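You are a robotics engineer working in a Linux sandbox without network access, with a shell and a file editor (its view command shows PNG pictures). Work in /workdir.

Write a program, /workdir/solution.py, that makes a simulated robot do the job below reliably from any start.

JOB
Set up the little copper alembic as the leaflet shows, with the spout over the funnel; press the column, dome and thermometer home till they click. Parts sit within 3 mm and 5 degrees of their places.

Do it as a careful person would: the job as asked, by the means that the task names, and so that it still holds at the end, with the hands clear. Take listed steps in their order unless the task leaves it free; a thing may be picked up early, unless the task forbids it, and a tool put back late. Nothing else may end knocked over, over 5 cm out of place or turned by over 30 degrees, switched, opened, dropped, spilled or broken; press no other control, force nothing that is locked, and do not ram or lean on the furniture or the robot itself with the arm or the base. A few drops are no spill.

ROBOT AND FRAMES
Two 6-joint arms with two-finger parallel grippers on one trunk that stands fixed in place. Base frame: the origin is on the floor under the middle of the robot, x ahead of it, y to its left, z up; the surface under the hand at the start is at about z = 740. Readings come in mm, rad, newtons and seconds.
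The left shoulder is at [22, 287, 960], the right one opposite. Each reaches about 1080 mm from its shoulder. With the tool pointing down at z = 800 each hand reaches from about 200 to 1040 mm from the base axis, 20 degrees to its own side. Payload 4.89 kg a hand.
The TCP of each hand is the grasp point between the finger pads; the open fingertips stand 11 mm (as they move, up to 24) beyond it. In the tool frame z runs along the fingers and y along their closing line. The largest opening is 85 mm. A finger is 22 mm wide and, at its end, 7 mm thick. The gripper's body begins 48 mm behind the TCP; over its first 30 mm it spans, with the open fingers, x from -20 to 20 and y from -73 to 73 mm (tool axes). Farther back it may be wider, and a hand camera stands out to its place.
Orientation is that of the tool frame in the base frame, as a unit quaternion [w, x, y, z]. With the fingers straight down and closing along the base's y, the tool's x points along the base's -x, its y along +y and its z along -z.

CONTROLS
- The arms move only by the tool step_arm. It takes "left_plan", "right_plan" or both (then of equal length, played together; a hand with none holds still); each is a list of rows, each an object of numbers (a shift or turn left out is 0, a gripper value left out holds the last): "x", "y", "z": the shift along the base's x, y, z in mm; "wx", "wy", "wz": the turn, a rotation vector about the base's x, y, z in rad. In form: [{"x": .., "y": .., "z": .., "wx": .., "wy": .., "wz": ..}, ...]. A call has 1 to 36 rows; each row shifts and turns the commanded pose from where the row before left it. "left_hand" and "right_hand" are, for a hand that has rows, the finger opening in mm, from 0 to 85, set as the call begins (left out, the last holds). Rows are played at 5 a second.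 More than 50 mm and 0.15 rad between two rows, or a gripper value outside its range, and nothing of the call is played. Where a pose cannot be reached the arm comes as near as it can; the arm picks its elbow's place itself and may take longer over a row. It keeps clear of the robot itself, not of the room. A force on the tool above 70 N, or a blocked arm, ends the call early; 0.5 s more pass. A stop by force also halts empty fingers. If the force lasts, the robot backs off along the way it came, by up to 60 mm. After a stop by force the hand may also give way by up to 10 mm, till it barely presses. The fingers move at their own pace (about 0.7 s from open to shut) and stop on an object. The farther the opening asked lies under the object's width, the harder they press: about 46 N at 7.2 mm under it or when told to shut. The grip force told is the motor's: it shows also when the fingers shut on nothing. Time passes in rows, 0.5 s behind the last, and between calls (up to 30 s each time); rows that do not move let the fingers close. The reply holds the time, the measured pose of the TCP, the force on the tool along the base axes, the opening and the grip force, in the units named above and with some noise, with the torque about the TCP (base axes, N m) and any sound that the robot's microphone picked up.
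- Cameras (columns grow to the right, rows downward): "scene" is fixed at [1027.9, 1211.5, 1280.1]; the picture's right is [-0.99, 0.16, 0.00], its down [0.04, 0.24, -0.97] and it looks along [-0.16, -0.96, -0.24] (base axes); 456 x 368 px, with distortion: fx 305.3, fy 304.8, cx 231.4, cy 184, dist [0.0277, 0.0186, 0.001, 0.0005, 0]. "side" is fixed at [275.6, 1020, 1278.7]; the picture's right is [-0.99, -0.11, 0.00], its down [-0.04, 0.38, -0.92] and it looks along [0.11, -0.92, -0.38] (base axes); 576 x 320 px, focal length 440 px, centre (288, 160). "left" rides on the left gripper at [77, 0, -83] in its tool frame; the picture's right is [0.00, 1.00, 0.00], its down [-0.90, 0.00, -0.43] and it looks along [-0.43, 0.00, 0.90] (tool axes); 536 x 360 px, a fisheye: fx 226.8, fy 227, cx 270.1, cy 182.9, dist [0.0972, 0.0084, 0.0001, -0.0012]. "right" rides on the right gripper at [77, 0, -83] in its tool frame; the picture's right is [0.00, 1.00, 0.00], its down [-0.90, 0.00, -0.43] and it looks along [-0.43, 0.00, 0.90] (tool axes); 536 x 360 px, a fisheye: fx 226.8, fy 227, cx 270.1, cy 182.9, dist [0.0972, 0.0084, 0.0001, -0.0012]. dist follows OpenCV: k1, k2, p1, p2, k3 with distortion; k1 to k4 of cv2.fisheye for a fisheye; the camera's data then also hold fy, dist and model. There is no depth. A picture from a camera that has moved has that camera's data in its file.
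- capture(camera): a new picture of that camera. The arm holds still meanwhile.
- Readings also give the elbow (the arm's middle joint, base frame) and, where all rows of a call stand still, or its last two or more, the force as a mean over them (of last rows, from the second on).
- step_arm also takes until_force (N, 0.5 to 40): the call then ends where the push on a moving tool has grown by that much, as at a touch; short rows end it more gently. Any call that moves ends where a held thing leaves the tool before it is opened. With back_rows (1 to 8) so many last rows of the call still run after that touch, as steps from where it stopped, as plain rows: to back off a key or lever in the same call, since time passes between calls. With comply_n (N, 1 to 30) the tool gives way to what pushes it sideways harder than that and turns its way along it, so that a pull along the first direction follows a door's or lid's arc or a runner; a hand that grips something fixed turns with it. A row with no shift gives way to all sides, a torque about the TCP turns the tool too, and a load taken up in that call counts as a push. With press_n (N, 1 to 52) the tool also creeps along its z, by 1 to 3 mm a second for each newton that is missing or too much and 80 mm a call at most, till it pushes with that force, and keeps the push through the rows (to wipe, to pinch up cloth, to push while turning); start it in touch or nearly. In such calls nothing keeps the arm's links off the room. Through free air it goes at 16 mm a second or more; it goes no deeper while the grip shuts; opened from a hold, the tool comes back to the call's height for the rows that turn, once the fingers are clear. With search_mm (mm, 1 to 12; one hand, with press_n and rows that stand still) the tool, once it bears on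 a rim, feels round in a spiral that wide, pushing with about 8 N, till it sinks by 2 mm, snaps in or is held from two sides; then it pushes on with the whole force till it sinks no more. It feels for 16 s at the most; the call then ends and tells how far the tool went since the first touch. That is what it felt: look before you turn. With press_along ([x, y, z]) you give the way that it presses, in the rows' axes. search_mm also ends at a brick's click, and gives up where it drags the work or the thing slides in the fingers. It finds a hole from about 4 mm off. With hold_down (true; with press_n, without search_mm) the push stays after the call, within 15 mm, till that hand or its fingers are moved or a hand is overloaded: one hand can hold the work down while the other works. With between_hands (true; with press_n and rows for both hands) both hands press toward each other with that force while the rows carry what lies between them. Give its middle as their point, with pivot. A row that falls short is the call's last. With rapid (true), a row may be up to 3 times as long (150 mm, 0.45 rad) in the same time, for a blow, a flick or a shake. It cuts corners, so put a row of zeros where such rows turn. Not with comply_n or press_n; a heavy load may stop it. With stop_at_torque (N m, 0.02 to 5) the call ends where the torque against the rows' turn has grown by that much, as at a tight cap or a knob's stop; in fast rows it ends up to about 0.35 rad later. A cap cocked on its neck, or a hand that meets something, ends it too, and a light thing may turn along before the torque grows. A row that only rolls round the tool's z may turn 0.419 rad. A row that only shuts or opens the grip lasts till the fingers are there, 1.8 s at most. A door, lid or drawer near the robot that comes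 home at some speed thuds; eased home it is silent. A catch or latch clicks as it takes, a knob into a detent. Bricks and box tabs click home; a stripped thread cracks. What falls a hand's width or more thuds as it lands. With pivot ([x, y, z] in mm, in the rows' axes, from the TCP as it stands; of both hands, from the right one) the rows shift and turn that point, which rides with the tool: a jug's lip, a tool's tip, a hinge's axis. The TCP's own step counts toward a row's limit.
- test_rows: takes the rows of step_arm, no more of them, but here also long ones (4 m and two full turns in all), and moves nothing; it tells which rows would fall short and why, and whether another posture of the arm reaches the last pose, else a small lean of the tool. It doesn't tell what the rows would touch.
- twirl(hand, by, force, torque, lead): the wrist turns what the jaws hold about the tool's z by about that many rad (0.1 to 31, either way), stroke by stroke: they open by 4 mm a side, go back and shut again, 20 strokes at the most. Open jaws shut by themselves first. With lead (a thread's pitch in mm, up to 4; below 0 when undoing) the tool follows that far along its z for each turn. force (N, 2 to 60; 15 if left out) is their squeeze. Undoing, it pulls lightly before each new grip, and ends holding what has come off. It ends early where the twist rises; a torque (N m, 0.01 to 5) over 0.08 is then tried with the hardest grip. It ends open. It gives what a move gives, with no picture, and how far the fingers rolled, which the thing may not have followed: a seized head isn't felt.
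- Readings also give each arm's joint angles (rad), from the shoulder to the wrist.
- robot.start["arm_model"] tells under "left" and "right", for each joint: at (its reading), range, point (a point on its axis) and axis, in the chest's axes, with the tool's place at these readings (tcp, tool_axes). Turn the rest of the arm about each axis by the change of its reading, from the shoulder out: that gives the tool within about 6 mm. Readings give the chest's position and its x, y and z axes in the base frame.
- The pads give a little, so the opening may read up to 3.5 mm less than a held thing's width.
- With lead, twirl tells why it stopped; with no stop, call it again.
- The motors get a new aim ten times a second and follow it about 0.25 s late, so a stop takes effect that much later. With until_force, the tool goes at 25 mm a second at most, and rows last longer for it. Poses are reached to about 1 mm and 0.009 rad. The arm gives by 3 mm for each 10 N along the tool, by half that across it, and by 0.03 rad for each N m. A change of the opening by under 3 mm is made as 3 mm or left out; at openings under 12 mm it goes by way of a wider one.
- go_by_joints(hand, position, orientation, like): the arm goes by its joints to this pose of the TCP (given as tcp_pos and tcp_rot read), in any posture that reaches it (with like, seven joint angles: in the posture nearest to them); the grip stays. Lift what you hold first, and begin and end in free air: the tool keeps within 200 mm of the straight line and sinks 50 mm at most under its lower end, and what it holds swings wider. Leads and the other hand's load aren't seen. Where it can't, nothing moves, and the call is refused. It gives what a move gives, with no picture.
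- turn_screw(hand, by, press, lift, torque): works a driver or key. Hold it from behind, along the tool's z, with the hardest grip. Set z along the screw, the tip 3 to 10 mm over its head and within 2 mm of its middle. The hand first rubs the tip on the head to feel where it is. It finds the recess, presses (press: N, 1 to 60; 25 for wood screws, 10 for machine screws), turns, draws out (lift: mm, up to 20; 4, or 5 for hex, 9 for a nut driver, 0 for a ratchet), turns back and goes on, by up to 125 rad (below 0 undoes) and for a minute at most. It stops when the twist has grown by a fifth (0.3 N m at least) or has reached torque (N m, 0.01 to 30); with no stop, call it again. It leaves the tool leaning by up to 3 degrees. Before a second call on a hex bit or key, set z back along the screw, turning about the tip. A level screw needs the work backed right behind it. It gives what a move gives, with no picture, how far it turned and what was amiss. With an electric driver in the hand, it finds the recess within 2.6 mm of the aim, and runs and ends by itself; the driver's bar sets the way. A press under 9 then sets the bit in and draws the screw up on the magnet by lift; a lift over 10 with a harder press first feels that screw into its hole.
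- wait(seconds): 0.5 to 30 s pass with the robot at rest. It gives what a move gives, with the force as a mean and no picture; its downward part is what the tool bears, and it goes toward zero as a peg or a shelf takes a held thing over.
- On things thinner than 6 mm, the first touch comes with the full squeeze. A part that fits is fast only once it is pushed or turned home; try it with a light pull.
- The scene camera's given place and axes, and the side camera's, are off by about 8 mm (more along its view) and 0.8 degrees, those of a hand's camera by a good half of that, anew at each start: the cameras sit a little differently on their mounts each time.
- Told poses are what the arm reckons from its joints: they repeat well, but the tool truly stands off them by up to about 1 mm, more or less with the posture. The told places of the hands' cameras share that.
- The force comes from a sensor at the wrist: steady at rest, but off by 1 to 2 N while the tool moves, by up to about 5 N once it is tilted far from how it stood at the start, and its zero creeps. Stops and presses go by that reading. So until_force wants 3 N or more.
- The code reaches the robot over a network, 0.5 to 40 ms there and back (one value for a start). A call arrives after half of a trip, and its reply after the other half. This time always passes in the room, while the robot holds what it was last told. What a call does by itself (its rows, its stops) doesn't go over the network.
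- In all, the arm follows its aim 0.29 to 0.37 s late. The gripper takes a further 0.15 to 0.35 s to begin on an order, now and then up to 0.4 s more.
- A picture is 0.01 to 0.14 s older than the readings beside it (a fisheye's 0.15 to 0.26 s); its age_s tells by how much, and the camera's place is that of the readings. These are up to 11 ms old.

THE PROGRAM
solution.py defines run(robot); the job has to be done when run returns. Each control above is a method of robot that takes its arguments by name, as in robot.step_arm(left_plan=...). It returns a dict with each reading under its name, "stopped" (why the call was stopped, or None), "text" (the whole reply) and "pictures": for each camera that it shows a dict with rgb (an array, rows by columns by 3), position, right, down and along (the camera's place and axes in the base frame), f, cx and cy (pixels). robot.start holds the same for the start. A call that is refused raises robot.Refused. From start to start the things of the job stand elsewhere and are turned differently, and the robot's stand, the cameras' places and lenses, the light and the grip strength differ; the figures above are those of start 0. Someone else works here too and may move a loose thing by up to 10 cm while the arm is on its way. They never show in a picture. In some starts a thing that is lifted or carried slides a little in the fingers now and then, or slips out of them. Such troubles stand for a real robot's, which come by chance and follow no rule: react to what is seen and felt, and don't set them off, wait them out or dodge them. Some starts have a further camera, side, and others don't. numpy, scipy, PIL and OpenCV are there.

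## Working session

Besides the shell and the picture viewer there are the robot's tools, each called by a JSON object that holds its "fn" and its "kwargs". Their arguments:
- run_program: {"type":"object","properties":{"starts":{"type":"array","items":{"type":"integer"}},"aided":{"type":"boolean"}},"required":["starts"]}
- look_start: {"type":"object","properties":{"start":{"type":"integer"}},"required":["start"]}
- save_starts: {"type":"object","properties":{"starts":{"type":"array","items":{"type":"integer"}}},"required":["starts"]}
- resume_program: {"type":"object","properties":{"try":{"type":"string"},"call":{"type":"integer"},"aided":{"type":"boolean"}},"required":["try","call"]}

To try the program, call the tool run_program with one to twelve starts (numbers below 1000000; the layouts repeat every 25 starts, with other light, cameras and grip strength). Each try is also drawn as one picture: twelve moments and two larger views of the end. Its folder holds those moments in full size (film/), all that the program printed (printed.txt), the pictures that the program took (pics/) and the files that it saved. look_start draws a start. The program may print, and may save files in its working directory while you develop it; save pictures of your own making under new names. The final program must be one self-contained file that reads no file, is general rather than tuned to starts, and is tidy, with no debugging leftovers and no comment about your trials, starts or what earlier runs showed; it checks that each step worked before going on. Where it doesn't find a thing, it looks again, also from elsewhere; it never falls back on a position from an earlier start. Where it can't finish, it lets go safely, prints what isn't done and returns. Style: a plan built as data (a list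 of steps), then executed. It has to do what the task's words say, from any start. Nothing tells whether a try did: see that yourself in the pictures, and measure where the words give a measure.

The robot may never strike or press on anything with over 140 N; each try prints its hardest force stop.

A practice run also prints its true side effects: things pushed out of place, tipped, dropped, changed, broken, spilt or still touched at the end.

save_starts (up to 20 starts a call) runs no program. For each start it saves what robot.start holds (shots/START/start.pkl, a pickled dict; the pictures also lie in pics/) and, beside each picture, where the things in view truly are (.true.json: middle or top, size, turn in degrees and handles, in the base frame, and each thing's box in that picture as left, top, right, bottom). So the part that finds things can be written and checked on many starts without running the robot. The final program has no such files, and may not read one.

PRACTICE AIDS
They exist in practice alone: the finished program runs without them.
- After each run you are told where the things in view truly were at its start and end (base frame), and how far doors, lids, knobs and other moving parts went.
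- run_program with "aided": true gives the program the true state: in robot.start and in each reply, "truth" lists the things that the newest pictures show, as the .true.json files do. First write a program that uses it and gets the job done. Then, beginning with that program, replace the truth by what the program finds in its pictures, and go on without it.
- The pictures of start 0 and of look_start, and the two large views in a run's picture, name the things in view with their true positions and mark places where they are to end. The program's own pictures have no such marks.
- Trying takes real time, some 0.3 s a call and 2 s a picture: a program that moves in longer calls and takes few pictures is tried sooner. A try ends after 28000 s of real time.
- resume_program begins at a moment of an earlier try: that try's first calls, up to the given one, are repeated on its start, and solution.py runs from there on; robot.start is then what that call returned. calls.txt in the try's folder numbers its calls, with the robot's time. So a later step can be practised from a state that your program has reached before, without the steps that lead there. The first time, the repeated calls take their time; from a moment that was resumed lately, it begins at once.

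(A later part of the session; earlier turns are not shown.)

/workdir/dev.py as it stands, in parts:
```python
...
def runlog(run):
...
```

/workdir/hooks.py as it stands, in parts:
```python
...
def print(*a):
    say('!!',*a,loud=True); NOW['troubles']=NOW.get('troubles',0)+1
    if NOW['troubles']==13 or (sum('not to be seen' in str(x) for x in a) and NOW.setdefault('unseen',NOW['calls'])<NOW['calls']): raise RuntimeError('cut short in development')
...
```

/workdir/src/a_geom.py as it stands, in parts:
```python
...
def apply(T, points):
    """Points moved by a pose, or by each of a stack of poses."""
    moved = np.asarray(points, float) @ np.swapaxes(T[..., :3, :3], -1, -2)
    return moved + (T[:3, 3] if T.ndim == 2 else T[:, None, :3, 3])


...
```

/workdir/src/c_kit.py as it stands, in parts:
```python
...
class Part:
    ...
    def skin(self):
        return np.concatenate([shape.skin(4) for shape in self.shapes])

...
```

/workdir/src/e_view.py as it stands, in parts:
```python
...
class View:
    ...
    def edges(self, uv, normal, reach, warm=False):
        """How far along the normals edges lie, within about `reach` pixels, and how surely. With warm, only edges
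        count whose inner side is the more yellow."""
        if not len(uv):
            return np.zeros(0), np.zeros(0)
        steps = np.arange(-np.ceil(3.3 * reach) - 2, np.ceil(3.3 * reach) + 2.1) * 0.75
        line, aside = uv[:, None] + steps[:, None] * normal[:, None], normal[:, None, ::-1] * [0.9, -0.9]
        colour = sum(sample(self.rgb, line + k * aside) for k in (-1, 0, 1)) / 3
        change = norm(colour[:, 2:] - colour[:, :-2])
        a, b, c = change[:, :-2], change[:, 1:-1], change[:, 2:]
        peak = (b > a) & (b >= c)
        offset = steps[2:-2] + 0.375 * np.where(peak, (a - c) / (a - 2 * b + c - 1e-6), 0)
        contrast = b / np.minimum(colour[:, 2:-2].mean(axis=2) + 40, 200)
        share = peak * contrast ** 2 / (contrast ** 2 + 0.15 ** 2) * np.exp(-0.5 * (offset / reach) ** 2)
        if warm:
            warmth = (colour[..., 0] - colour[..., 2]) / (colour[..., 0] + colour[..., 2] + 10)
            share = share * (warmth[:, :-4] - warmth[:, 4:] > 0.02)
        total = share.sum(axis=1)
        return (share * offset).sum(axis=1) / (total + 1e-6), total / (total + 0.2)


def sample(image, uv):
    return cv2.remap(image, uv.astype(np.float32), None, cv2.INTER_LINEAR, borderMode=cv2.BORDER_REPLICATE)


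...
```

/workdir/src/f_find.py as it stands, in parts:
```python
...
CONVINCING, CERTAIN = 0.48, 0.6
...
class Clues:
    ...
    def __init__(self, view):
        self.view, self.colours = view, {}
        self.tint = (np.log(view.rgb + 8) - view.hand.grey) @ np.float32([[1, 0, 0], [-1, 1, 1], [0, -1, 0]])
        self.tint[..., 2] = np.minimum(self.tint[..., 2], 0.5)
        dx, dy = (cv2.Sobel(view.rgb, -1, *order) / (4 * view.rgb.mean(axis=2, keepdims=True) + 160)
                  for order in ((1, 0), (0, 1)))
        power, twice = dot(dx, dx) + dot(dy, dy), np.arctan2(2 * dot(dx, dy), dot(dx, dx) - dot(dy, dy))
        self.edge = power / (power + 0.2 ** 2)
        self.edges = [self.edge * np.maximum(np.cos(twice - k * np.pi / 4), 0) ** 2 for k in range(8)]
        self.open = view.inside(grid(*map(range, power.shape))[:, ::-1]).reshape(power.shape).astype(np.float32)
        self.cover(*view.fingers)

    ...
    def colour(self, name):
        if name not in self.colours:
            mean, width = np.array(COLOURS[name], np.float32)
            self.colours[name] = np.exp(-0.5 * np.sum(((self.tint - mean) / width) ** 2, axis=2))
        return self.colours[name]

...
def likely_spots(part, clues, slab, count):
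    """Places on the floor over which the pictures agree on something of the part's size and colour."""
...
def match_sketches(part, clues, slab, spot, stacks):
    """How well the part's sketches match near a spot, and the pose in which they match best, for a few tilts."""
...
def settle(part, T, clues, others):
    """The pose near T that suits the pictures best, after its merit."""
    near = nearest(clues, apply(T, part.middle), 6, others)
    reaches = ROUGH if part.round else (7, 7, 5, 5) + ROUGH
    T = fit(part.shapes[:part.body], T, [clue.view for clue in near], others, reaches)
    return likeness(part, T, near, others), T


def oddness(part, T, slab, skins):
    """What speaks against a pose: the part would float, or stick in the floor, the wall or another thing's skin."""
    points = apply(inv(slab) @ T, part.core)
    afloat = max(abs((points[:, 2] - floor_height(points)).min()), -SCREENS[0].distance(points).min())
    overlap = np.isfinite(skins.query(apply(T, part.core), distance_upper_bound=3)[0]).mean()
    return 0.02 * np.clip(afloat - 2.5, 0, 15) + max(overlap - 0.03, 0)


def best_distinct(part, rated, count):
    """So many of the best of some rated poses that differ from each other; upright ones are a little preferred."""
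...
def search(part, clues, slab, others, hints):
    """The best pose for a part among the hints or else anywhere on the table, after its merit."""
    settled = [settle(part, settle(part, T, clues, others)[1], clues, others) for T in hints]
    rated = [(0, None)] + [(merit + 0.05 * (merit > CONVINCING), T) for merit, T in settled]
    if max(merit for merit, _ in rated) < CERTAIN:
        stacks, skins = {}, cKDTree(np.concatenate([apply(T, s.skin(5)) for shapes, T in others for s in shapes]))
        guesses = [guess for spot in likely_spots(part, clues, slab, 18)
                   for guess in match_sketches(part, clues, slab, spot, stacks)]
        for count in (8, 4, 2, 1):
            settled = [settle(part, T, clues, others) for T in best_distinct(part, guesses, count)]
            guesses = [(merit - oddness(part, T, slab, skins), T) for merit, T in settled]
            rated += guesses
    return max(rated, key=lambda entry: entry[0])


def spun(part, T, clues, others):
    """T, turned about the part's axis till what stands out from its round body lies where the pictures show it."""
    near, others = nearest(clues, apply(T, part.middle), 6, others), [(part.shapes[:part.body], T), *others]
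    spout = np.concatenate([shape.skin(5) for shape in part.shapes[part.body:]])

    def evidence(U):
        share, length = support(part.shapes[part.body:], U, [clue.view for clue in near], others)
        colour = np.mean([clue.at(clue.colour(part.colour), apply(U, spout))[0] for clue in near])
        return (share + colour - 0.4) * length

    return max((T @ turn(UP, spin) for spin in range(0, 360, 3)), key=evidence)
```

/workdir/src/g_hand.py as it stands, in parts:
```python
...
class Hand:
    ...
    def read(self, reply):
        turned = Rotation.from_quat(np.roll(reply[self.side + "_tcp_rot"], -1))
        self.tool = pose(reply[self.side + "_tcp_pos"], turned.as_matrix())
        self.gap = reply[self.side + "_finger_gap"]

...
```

```bash
cd /workdir; python - <<'E'
def sub(f,a,b,n=1):
    s=open(f).read(); assert s.count(a)>=1,(f,a); open(f,'w').write(s.replace(a,b))
def between(f,a,b,new):
    s=open(f).read(); i=s.index(a); j=s.index(b,i) if b else len(s); open(f,'w').write(s[:i]+new+s[j:])
E='src/e_view.py'
sub(E,"contrast = b / np.minimum(colour[:, 2:-2].mean(axis=2) + 40, 200)","contrast = b / full_contrast(colour[:, 2:-2])")
sub(E,"def sample(image, uv):",'''def full_contrast(colour):
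    """The step in colour that counts as a contrast of 1; the camera flattens both shadows and highlights."""
    return np.interp(colour.mean(axis=-1), (0, 160, 205, 255), (40, 200, 200, 80)).astype(np.float32)


def sample(image, uv):''')
F='src/f_find.py'
between(F,"        dx, dy = (cv2.Sobel","        power, twice","        dx, dy = (cv2.Sobel(view.rgb, -1, *order) / full_contrast(view.rgb)[..., None] / 4 for order in ((1, 0), (0, 1)))\n")
between(F,"    if max(merit for merit, _ in rated) < CERTAIN:","\n\ndef spun",'''    stacks, skins = {}, cKDTree(np.concatenate([apply(T, s.skin(5)) for shapes, T in others for s in shapes]))
    for enough, spots, counts in ((CERTAIN, 18, (8, 4, 2, 1)), (CONVINCING + 0.05, 50, (40, 8, 3, 1))):
        if max(merit for merit, _ in rated) > enough:
            break
        guesses = [guess for spot in likely_spots(part, clues, slab, spots)
                   for guess in match_sketches(part, clues, slab, spot, stacks)]
        for count in counts:
            settled = [settle(part, T, clues, others) for T in best_distinct(part, guesses, count)]
            guesses = [(merit - oddness(part, T, slab, skins), T) for merit, T in settled]
            rated += guesses
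    return max(rated, key=lambda entry: entry[0])
''')
E
export OMP_NUM_THREADS=1; python tmp/s3.py & (for r in 134 138 128 132 133; do echo == $r; grep 'swan\|robot:\|!!' runs/015_start$r/log.txt | grep -v 'gone?\|forget\|snap' | sed -n '/test drop of swan/,$p' | cut -c1-165 | head -16; done) > tmp/o.txt; wait; cat tmp/o.txt
```

```text
015_start135 0 44 spot 20 4 sketch 0.233 2 rank 14 best 0.262 true settles 0.51 search 0.51 2
015_start135 44 85 spot 29 6 sketch 0.251 3 rank 5 best 0.258 true settles 0.58 search 0.58 1
015_start135 85 125 spot 38 13 sketch 0.232 11 rank 17 best 0.29 true settles 0.56 search 0.56 2
015_start135 125 169 spot 26 6 sketch 0.259 3 rank 1 best 0.26 true settles 0.58 search 0.58 1
014_start130 0 43 spot 3 14 sketch 0.263 2 rank 1 best 0.272 true settles 0.56 search 0.56 1
014_start130 771 784 spot 6 12 sketch 0.323 5 rank 0 best 0.323 true settles 0.54 search 0.54 0
013_start105 0 43 spot 8 14 sketch 0.299 1 rank 0 best 0.299 true settles 0.63 search 0.63 1
013_start110 0 43 spot 22 12 sketch 0.213 1 rank 2 best 0.226 true settles 0.71 search 0.71 1
015_start133 0 43 spot 1 3 sketch 0.235 1 rank 0 best 0.235 true settles 0.59 search 0.61 1
== 134
[510 1508s cpu208] !! While setting the swan neck: test drop of swan neck
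[527 1565s cpu233]  search swan neck [-148.3   52.3  -14.3] tilt 91.9 hd -74.4 27 [57, 57, 55, 53] ([589.0, 25.0, 758.0], 92)
[538 1618s cpu253]  search swan neck [-147.3   52.   -16.5] tilt 90.1 hd -75.7 35 [63, 62, 62, 62] ([589.0, 25.0, 758.0], 92)
[580 1761s cpu279]  search swan neck [-338.2  259.8   19.1] tilt 130.8 hd -102.1 30 [41, 36, 36, 35] ([589.0, 25.0, 758.0], 92)
[623 1907s cpu309]  search swan neck [-149.8   53.2  -17.3] tilt 89.6 hd -74.0 29 [57, 51, 51, 50] ([589.0, 25.0, 758.0], 92)
[623 1907s cpu310] !! While setting the swan neck: the swan neck is not to be seen
[638 1984s cpu330]  search swan neck [-148.2   52.7  -17.6] tilt 87.6 hd -75.5 34 [58, 58, 57, 57] ([589.0, 25.0, 758.0], 92)
[649 2031s cpu352]  search swan neck [-148.1   51.7  -15.5] tilt 90.0 hd -75.5 36 [63, 62, 62, 62] ([589.0, 25.0, 758.0], 92)
[691 2177s cpu384]  search swan neck [-378.3  102.1  -15.1] tilt 44.4 hd 78.0 28 [39, 38, 37, 34] ([589.0, 25.0, 758.0], 92)
[734 2329s cpu414]  search swan neck [-148.3   54.5  -26.4] tilt 73.9 hd -73.1 23 [51, 51, 50, 45] ([589.0, 25.0, 758.0], 92)
[734 2329s cpu415] !! While setting the swan neck: the swan neck is not to be seen
== 138
[477 1395s cpu171] !! While setting the swan neck: test drop of swan neck
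[494 1450s cpu193]  search swan neck [-148.9   38.9  -18.5] tilt 72.8 hd -71.4 59 [59, 59, 59, 58] ([393.0, -87.0, 763.0], 74)
[510 1527s cpu198]  carry swan neck right grip 4 65.2 lean 19.0 90.0
[524 1571s cpu201]  measure swan neck [-149.5   38.9  -17.8] tilt 73.5 hd -71.1 [59, 57] like 58 ([393.0, -87.0, 763.0], 74)
[524 1571s cpu202]  carry swan neck right grip 3 62.0 lean 27.0 90.0
[526 1577s cpu202]  measure swan neck [-149.3   38.9  -18.1] tilt 73.2 hd -71.1 [59, 56, 53] like 57 ([393.0, -87.0, 763.0], 74)
[534 1602s cpu208]  fetched swan neck for [ 15.  70. 245.] tilt 0.0 hd -84.5
[559 1706s cpu227]    robot: ['stopped in row 8 (right hand): it sank and bears again, or is held from two sides; the commanded pose is now the measured one'] at [52
[562 1719s cpu228]    robot: ['heard: thud'] at [514.7, -84.8, 1110.5] gap 85.1 of 30 rows /do:swan neck/confirm:swan neck/inspect:swan neck
[569 1741s cpu228] !! While setting the swan neck: the swan neck is not where it was
[583 1772s cpu238]  search swan neck [ 147.7 -429.4   23.9] tilt 127.0 hd -170.9 33 [53, 48, 48, 47] ([759.0, -122.0, 748.0], 92)
[595 1817s cpu251]  search swan neck [318.1 -40.6 -45.9] tilt 52.5 hd -170.4 35 [65, 61, 61, 61] ([759.0, -122.0, 748.0], 92)
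[641 1991s cpu273]  search swan neck [-63.3 502.5  28.1] tilt 6.0 hd 78.3 41 [54, 50, 49, 46] ([759.0, -122.0, 748.0], 92)
[686 2148s cpu299]  search swan neck [ 141.8 -422.9   26.3] tilt 121.8 hd -157.8 32 [45, 44, 43, 42] ([759.0, -122.0, 748.0], 92)
[686 2148s cpu299] !! While setting the swan neck: the swan neck is not to be seen
[699 2205s cpu310]  search swan neck [317.6 -25.7 -37.5] tilt 51.1 hd -15.2 20 [33, 31, 31, 27] ([759.0, -122.0, 748.0], 92)
== 128
[690 2054s cpu233] !! While setting the swan neck: test drop of swan neck
[706 2102s cpu252]  search swan neck [-148.5   32.6  -19.2] tilt 71.9 hd -67.3 60 [60, 59, 59, 59] ([400.0, 9.0, 764.0], 72)
[722 2174s cpu257]  carry swan neck left grip 4 52.5 lean 19.0 72.0
[727 2190s cpu258]  measure swan neck [-149.5   34.1  -17.3] tilt 72.6 hd -66.6 [53, 57] like 55 ([400.0, 9.0, 764.0], 72)
[727 2190s cpu259]  carry swan neck left grip 4 52.0 lean 19.0 72.0
[729 2198s cpu260]  measure swan neck [-149.4   34.2  -17.4] tilt 72.5 hd -66.5 [53, 57, 55] like 55 ([400.0, 9.0, 764.0], 72)
[738 2227s cpu267]  fetched swan neck for [ 15.  70. 245.] tilt 0.0 hd -84.5
[754 2275s cpu268] !! While setting the swan neck: the swan neck is not where it was
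[762 2298s cpu269]    TRUTH moved swan neck [538.0, 44.0, 1004.0] [523.0, 46.0, 1003.0] 42
[763 2302s cpu269]    TRUTH moved swan neck [523.0, 46.0, 1003.0] [354.0, 15.0, 758.0] 92
[763 2307s cpu269]    robot: ['heard: thud'] at [467.0, -24.4, 966.1] gap 85.3 of 21 rows /find_missing
[769 2321s cpu279]  search swan neck [ 17.   69.4 245.5] tilt 1.8 hd -84.4 12 [31, 28, 15, 13] ([354.0, 15.0, 758.0], 92)
[779 2358s cpu298]  search swan neck [-202.9   36.8  -18. ] tilt 89.5 hd -60.0 57 [60, 60, 59, 58] ([354.0, 15.0, 758.0], 92)
[779 2358s cpu356] !! While setting the swan neck: no hand can take the swan neck
[781 2393s cpu408] !! While setting the swan neck: no hand can take the swan neck
[783 2426s cpu463] !! While setting the swan neck: no hand can take the swan neck
== 132
[498 1441s cpu171] !! While setting the swan neck: test drop of swan neck
[511 1473s cpu192]  search swan neck [-101.1 -205.1  -16. ] tilt 79.1 hd 38.8 55 [55, 55, 55, 50] ([437.0, -113.0, 772.0], 79)
[524 1532s cpu198]  carry swan neck right grip 3 42.0 lean 18.0 61.0
[539 1584s cpu201]  measure swan neck [-102.2 -204.8  -14.5] tilt 79.4 hd 38.5 [54, 52] like 53 ([437.0, -113.0, 772.0], 79)
[539 1584s cpu201]  carry swan neck right grip 3 41.1 lean 33.0 47.0
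[541 1589s cpu203]  measure swan neck [-102.2 -204.9  -14.4] tilt 79.1 hd 38.4 [53, 52, 60] like 55 ([437.0, -113.0, 772.0], 79)
[550 1622s cpu210]  fetched swan neck for [ 15.  70. 245.] tilt 0.0 hd -84.5
[567 1684s cpu224]    robot: ['heard: thud, thud', 'stopped in row 8 (right hand): the held thing left the tool; the commanded pose is now the measured one'] at [479
[567 1684s cpu224] !! While setting the swan neck: the swan neck slipped out of the fingers
[568 1684s cpu224]    TRUTH moved swan neck [665.0, 89.0, 757.0] [670.0, 92.0, 748.0] 92
[589 1746s cpu237]  search swan neck [233.2 -26.6 -25.5] tilt 91.7 hd 124.2 65 [66, 66, 65, 65] ([670.0, 92.0, 748.0], 92)
[612 1844s cpu258]  measure swan neck [232.1 -27.  -23.2] tilt 91.0 hd 124.0 [48, 54] like 51 ([670.0, 92.0, 748.0], 92)
[612 1844s cpu258] !! While setting the swan neck: the left hand has no room to take the swan neck
[614 1850s cpu259]  carry swan neck left grip 4 64.3 lean 29.0 82.0
[625 1888s cpu261]  measure swan neck [231.8 -27.4 -24.3] tilt 89.4 hd 123.8 [54, 53] like 54 ([670.0, 92.0, 748.0], 92)
[625 1888s cpu262]  carry swan neck left grip 4 63.9 lean 29.0 82.0
== 133
[457 1320s cpu160] !! While setting the swan neck: test drop of swan neck
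[473 1368s cpu184]  search swan neck [-147.7   34.5  -18. ] tilt 72.4 hd -71.8 58 [58, 58, 57, 57] ([345.0, -141.0, 763.0], 73)
[487 1434s cpu189]  carry swan neck right grip 4 53.8 lean 5.0 76.0
[493 1451s cpu190]  measure swan neck [-149.    34.8  -18.4] tilt 73.2 hd -71.0 [56, 55] like 56 ([345.0, -141.0, 763.0], 73)
[493 1451s cpu191]  carry swan neck right grip 4 54.4 lean 5.0 76.0
[496 1460s cpu192]  measure swan neck [-149.    34.7  -18.5] tilt 73.1 hd -70.9 [55, 55, 52] like 55 ([345.0, -141.0, 763.0], 73)
[505 1483s cpu195]  fetched swan neck for [ 15.  70. 245.] tilt 0.0 hd -84.5
[513 1516s cpu199] !! While setting the swan neck: the right arm fell short
[514 1516s cpu199]    TRUTH moved swan neck [482.0, -87.0, 1079.0] [481.0, -87.0, 1109.0] 19
[514 1518s cpu204] !! While getting clear: the right arm has no free way
[515 1518s cpu204]    TRUTH moved swan neck [481.0, -87.0, 1109.0] [481.0, -87.0, 1075.0] 19
[516 1530s cpu204]    TRUTH moved swan neck [481.0, -87.0, 1075.0] [481.0, -88.0, 1041.0] 19
[517 1538s cpu204]    TRUTH moved swan neck [481.0, -88.0, 1041.0] [482.0, -86.0, 1008.0] 18
[518 1545s cpu204]    TRUTH moved swan neck [482.0, -86.0, 1008.0] [482.0, -86.0, 997.0] 18
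[519 1548s cpu204]    TRUTH moved swan neck [482.0, -86.0, 997.0] [483.0, -86.0, 964.0] 17
[520 1556s cpu204]    TRUTH moved swan neck [483.0, -86.0, 964.0] [483.0, -85.0, 961.0] 17
```

```bash
cd /workdir; for r in 138 128 132 133 129 139; do echo == $r;  sed -n '/test drop of swan/,$p' runs/015_start$r/log.txt | grep -m1 -B3 -A9 'fetched swan' | grep -v 'gone\|forget' | cut -c1-150 ; done; cat > tmp/v8.py <<'E'
exec(open('/workdir/dev.py').read())
for r in (138,128,132,133,129,139):
  V,L=runlog(f'015_start{r}'); print(r,end=' ')
  for v in V:
    if v.e['held'] and v.e['held'][0]=='swan neck':
        T=v.tool@v.e['held'][1]; t=[t for t in v.e['truth'] if t['name']=='swan neck']
        if t and v.e['side']: print(v.e['call'],v.e['side'][0],(np.array(t[0]['centre'])).astype(int),t[0]['tilt'],end='; ')
  print()
E
python tmp/v8.py
```

```text
== 138
[531 1586s cpu207]   load 1 None gap 12.4
[534 1602s cpu208]  fetched swan neck for [ 15.  70. 245.] tilt 0.0 hd -84.5
[535 1602s cpu212]   load 1 [ 21.5  -6.1 -40.2   0.   43.1  -0.1] gap 12.1
[541 1628s cpu212]   touch False [ 15.1  70.  235.4] tilt 0.0 hd -84.4 [-0.2, 2.6, 1.4]
[543 1631s cpu217]   load 1 None gap 12.1
[551 1664s cpu227]   load 3 [-26.5 -12.   43.1   0.2 -49.4  -0.3] gap 12.1
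[557 1694s cpu227]   touch True [ 14.5  69.8 253.5] tilt 0.1 hd -84.5 [-1.0, 3.4, 2.1]
[558 1696s cpu227]   press 7 [ 14.9  70.5 253.3] tilt 0.6 hd -84.5 [-1.8, 2.3, 7.7] 12.1
[559 1706s cpu227]    robot: ['stopped in row 8 (right hand): it sank and bears again, or is held from two sides; the commanded pose is now the measur
[559 1706s cpu227]   press 10 6 [ 17.1  73.4 235.1] tilt 6.2 hd -84.7 [-2.2, 3.6, 4.0] 12.8
[562 1719s cpu228]    robot: ['heard: thud'] at [514.7, -84.8, 1110.5] gap 85.1 of 30 rows /do:swan neck/confirm:swan neck/inspect:swan neck
== 128
[734 2207s cpu265]   load 1 None gap 12.0
[738 2227s cpu267]  fetched swan neck for [ 15.  70. 245.] tilt 0.0 hd -84.5
[739 2227s cpu267]   load 1 [ 0.7  0.2  1.7  0.1  6.5 -0.6] gap 12.0
[744 2241s cpu267]   touch True [ 15.   69.8 243.2] tilt 0.4 hd -84.6 [-5.5, -0.9, 0.7]
[745 2244s cpu267]   press 7 [ 15.4  69.3 240.8] tilt 0.6 hd -84.8 [-5.2, -2.4, 4.9] 12.0
[754 2275s cpu268] !! While setting the swan neck: the swan neck is not where it was
[762 2298s cpu269]    TRUTH moved swan neck [538.0, 44.0, 1004.0] [523.0, 46.0, 1003.0] 42
[763 2302s cpu269]    TRUTH moved swan neck [523.0, 46.0, 1003.0] [354.0, 15.0, 758.0] 92
[763 2307s cpu269]    robot: ['heard: thud'] at [467.0, -24.4, 966.1] gap 85.3 of 21 rows /find_missing
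[769 2321s cpu279]  search swan neck [ 17.   69.4 245.5] tilt 1.8 hd -84.4 12 [31, 28, 15, 13] ([354.0, 15.0, 758.0], 92)
== 132
[546 1598s cpu207]   load 1 None gap 13.7
[547 1598s cpu207]    TRUTH moved little funnel [435.0, -34.0, 838.0] [433.0, -32.0, 840.0] 17
[550 1622s cpu210]  fetched swan neck for [ 15.  70. 245.] tilt 0.0 hd -84.5
[551 1622s cpu215]   load 1 None gap 12.4
[561 1661s cpu224]   load 3 None gap 12.4
[565 1679s cpu224]   touch True [ 15.3  69.9 258.4] tilt 0.4 hd -84.6 [-1.8, 0.0, -0.7]
[566 1681s cpu224]   press 7 [ 16.1  70.1 256.5] tilt 1.1 hd -84.7 [-1.5, -1.6, 4.9] 12.4
[567 1684s cpu224]    robot: ['heard: thud, thud', 'stopped in row 8 (right hand): the held thing left the tool; the commanded pose is now the measure
[567 1684s cpu224] !! While setting the swan neck: the swan neck slipped out of the fingers
[568 1684s cpu224]    TRUTH moved swan neck [665.0, 89.0, 757.0] [670.0, 92.0, 748.0] 92
[589 1746s cpu237]  search swan neck [233.2 -26.6 -25.5] tilt 91.7 hd 124.2 65 [66, 66, 65, 65] ([670.0, 92.0, 748.0], 92)
[598 1786s cpu239]  measure dome [ 15.5  70.3 173. ] tilt 0.3 hd 0.0 [66, 69, 58] like 65 ([491.0, 120.0, 988.0], 0)
== 133
[501 1469s cpu192]   load 1 [-0.6 -0.1  1.4 -0.  -0.4 -0.3] gap 12.0
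[505 1483s cpu195]  fetched swan neck for [ 15.  70. 245.] tilt 0.0 hd -84.5
[506 1483s cpu199]   load 1 [71.1 11.1 54.4 -0.1 59.2 -0.4] gap 12.0
[512 1512s cpu199]   touch False [ 16.2  72.4 249.7] tilt 1.3 hd -84.3 [-1.1, -1.9, -0.2]
[513 1516s cpu199] !! While setting the swan neck: the right arm fell short
[514 1516s cpu199]    TRUTH moved swan neck [482.0, -87.0, 1079.0] [481.0, -87.0, 1109.0] 19
[514 1518s cpu204] !! While getting clear: the right arm has no free way
[515 1518s cpu204]    TRUTH moved swan neck [481.0, -87.0, 1109.0] [481.0, -87.0, 1075.0] 19
[516 1530s cpu204]    TRUTH moved swan neck [481.0, -87.0, 1075.0] [481.0, -88.0, 1041.0] 19
[517 1538s cpu204]    TRUTH moved swan neck [481.0, -88.0, 1041.0] [482.0, -86.0, 1008.0] 18
[518 1545s cpu204]    TRUTH moved swan neck [482.0, -86.0, 1008.0] [482.0, -86.0, 997.0] 18
== 129
[733 2269s cpu292]   load 1 [-1.6  0.1 -0.3  0.3 -2.7 -0.3] gap 12.0
[737 2307s cpu312]  fetched swan neck for [-170.    0.   54.] tilt 0.0 hd -90.0
[745 2334s cpu313]   load 3 [-2.5 -0.2 -0.6  0.1 -3.1 -0.4] gap 12.0
[750 2346s cpu313]   touch True [-168.7    0.5   56.5] tilt 0.2 hd -90.3 [1.3, 2.0, 1.6]
[751 2348s cpu313]   press 7 [-168.9    0.5   56.2] tilt 0.2 hd -90.2 [1.4, 1.9, 5.0] 12.0
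[753 2353s cpu315]  carry swan neck left grip 0 10.0 lean 15.0 15.0
[760 2380s cpu317]  measure swan neck [-168.9   -1.8   53.5] tilt 0.6 hd -90.2 [56, 66] like 60 ([356.0, -29.0, 819.0], 0)
[760 2380s cpu318]  carry swan neck left grip 0 10.0 lean 14.0 15.0
[763 2390s cpu319]  measure swan neck [-168.1   -1.6   53.7] tilt 0.7 hd -90.4 [55, 61, 63] like 59 ([356.0, -29.0, 819.0], 0)
== 139
[615 1861s cpu245]   load 1 [-0.3  0.  -1.2 -0.   0.6  0.1] gap 12.0
[617 1869s cpu246]  fetched swan neck for [ 15.  70. 245.] tilt 0.0 hd -84.5
[618 1869s cpu246]   load 1 [-0.1 -0.  -1.8  0.   0.6  0. ] gap 12.0
[623 1882s cpu246]   touch True [ 15.   69.9 245.2] tilt 0.3 hd -84.4 [0.0, -0.1, 2.0]
[624 1884s cpu246]   press 7 [ 14.8  69.8 245.1] tilt 0.4 hd -84.2 [-0.1, 0.2, 5.8] 12.0
[633 1906s cpu247]  measure swan neck [ 15.2  69.8 246.5] tilt 0.3 hd -84.1 [59, 60, 61] like 61 ([498.0, -7.0, 1010.0], 1)
[633 1906s cpu248]  carry thermometer right grip 0 5.2 lean 14.0 15.0
[641 1932s cpu249]  measure swan neck [ 15.1  69.5 246.3] tilt 0.2 hd -84.1 [63, 57, 64] like 62 ([498.0, -7.0, 1010.0], 1)
[646 1947s cpu250]  measure thermometer [-217.9 -301.3  -22.4] tilt 0.5 hd -0.3 [71, 35] like 59 ([257.0, -300.0, 764.0], 0)
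[646 1947s cpu250]  carry thermometer right grip 0 5.2 lean 15.0 15.0
138 474 l [ 355 -128  819] 0; 531 r [399 -93 774] 84; 535 r [ 539  -69 1071] 15; 543 r [ 515  -70 1037] 15; 
128 687 l [355 -28 819] 0; 734 l [401   9 764] 72; 739 l [ 548   42 1066] 1; 
132 495 l [305 -28 819] 1; 546 r [ 438 -111  773] 81; 551 r [ 510   33 1071] 19; 632 l [668  91 748] 92; 637 l [ 493   43 1064] 4; 
133 454 r [ 305 -178  820] 1; 501 r [ 345 -140  764] 73; 506 r [ 496 -108 1065] 1; 
129 685 l [355 -28 819] 0; 733 r [431  33 774] 112; 768 l [356 -29 819] 0; 771 l [ 547   43 1065] 1; 
139 566 l [305 -78 819] 0; 615 l [305 -65 833] 0; 618 l [ 498   -7 1065] 1; 
```

```bash
cd /workdir && ls && wc -l src/*.py && cat build.sh
```

```text
build.sh
dev.py
e1.py
e2.py
e3.py
e4.py
e5.py
e6.py
e7.py
e8.py
hooks.py
mishaps.py
pics
runs
shots
solution.py
src
start0
tmp
tools.py
xk.py
xlib.py
   76 src/a_geom.py
  126 src/b_solid.py
  210 src/c_kit.py
  136 src/d_arm.py
  207 src/e_view.py
  242 src/f_find.py
  136 src/g_hand.py
  237 src/h_table.py
  304 src/i_job.py
 1674 total
#!/bin/sh
# build.sh [extra files]: the program, with development files behind it
cd /workdir; cat src/*.py "$@" > solution.py
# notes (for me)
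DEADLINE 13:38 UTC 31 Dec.
```

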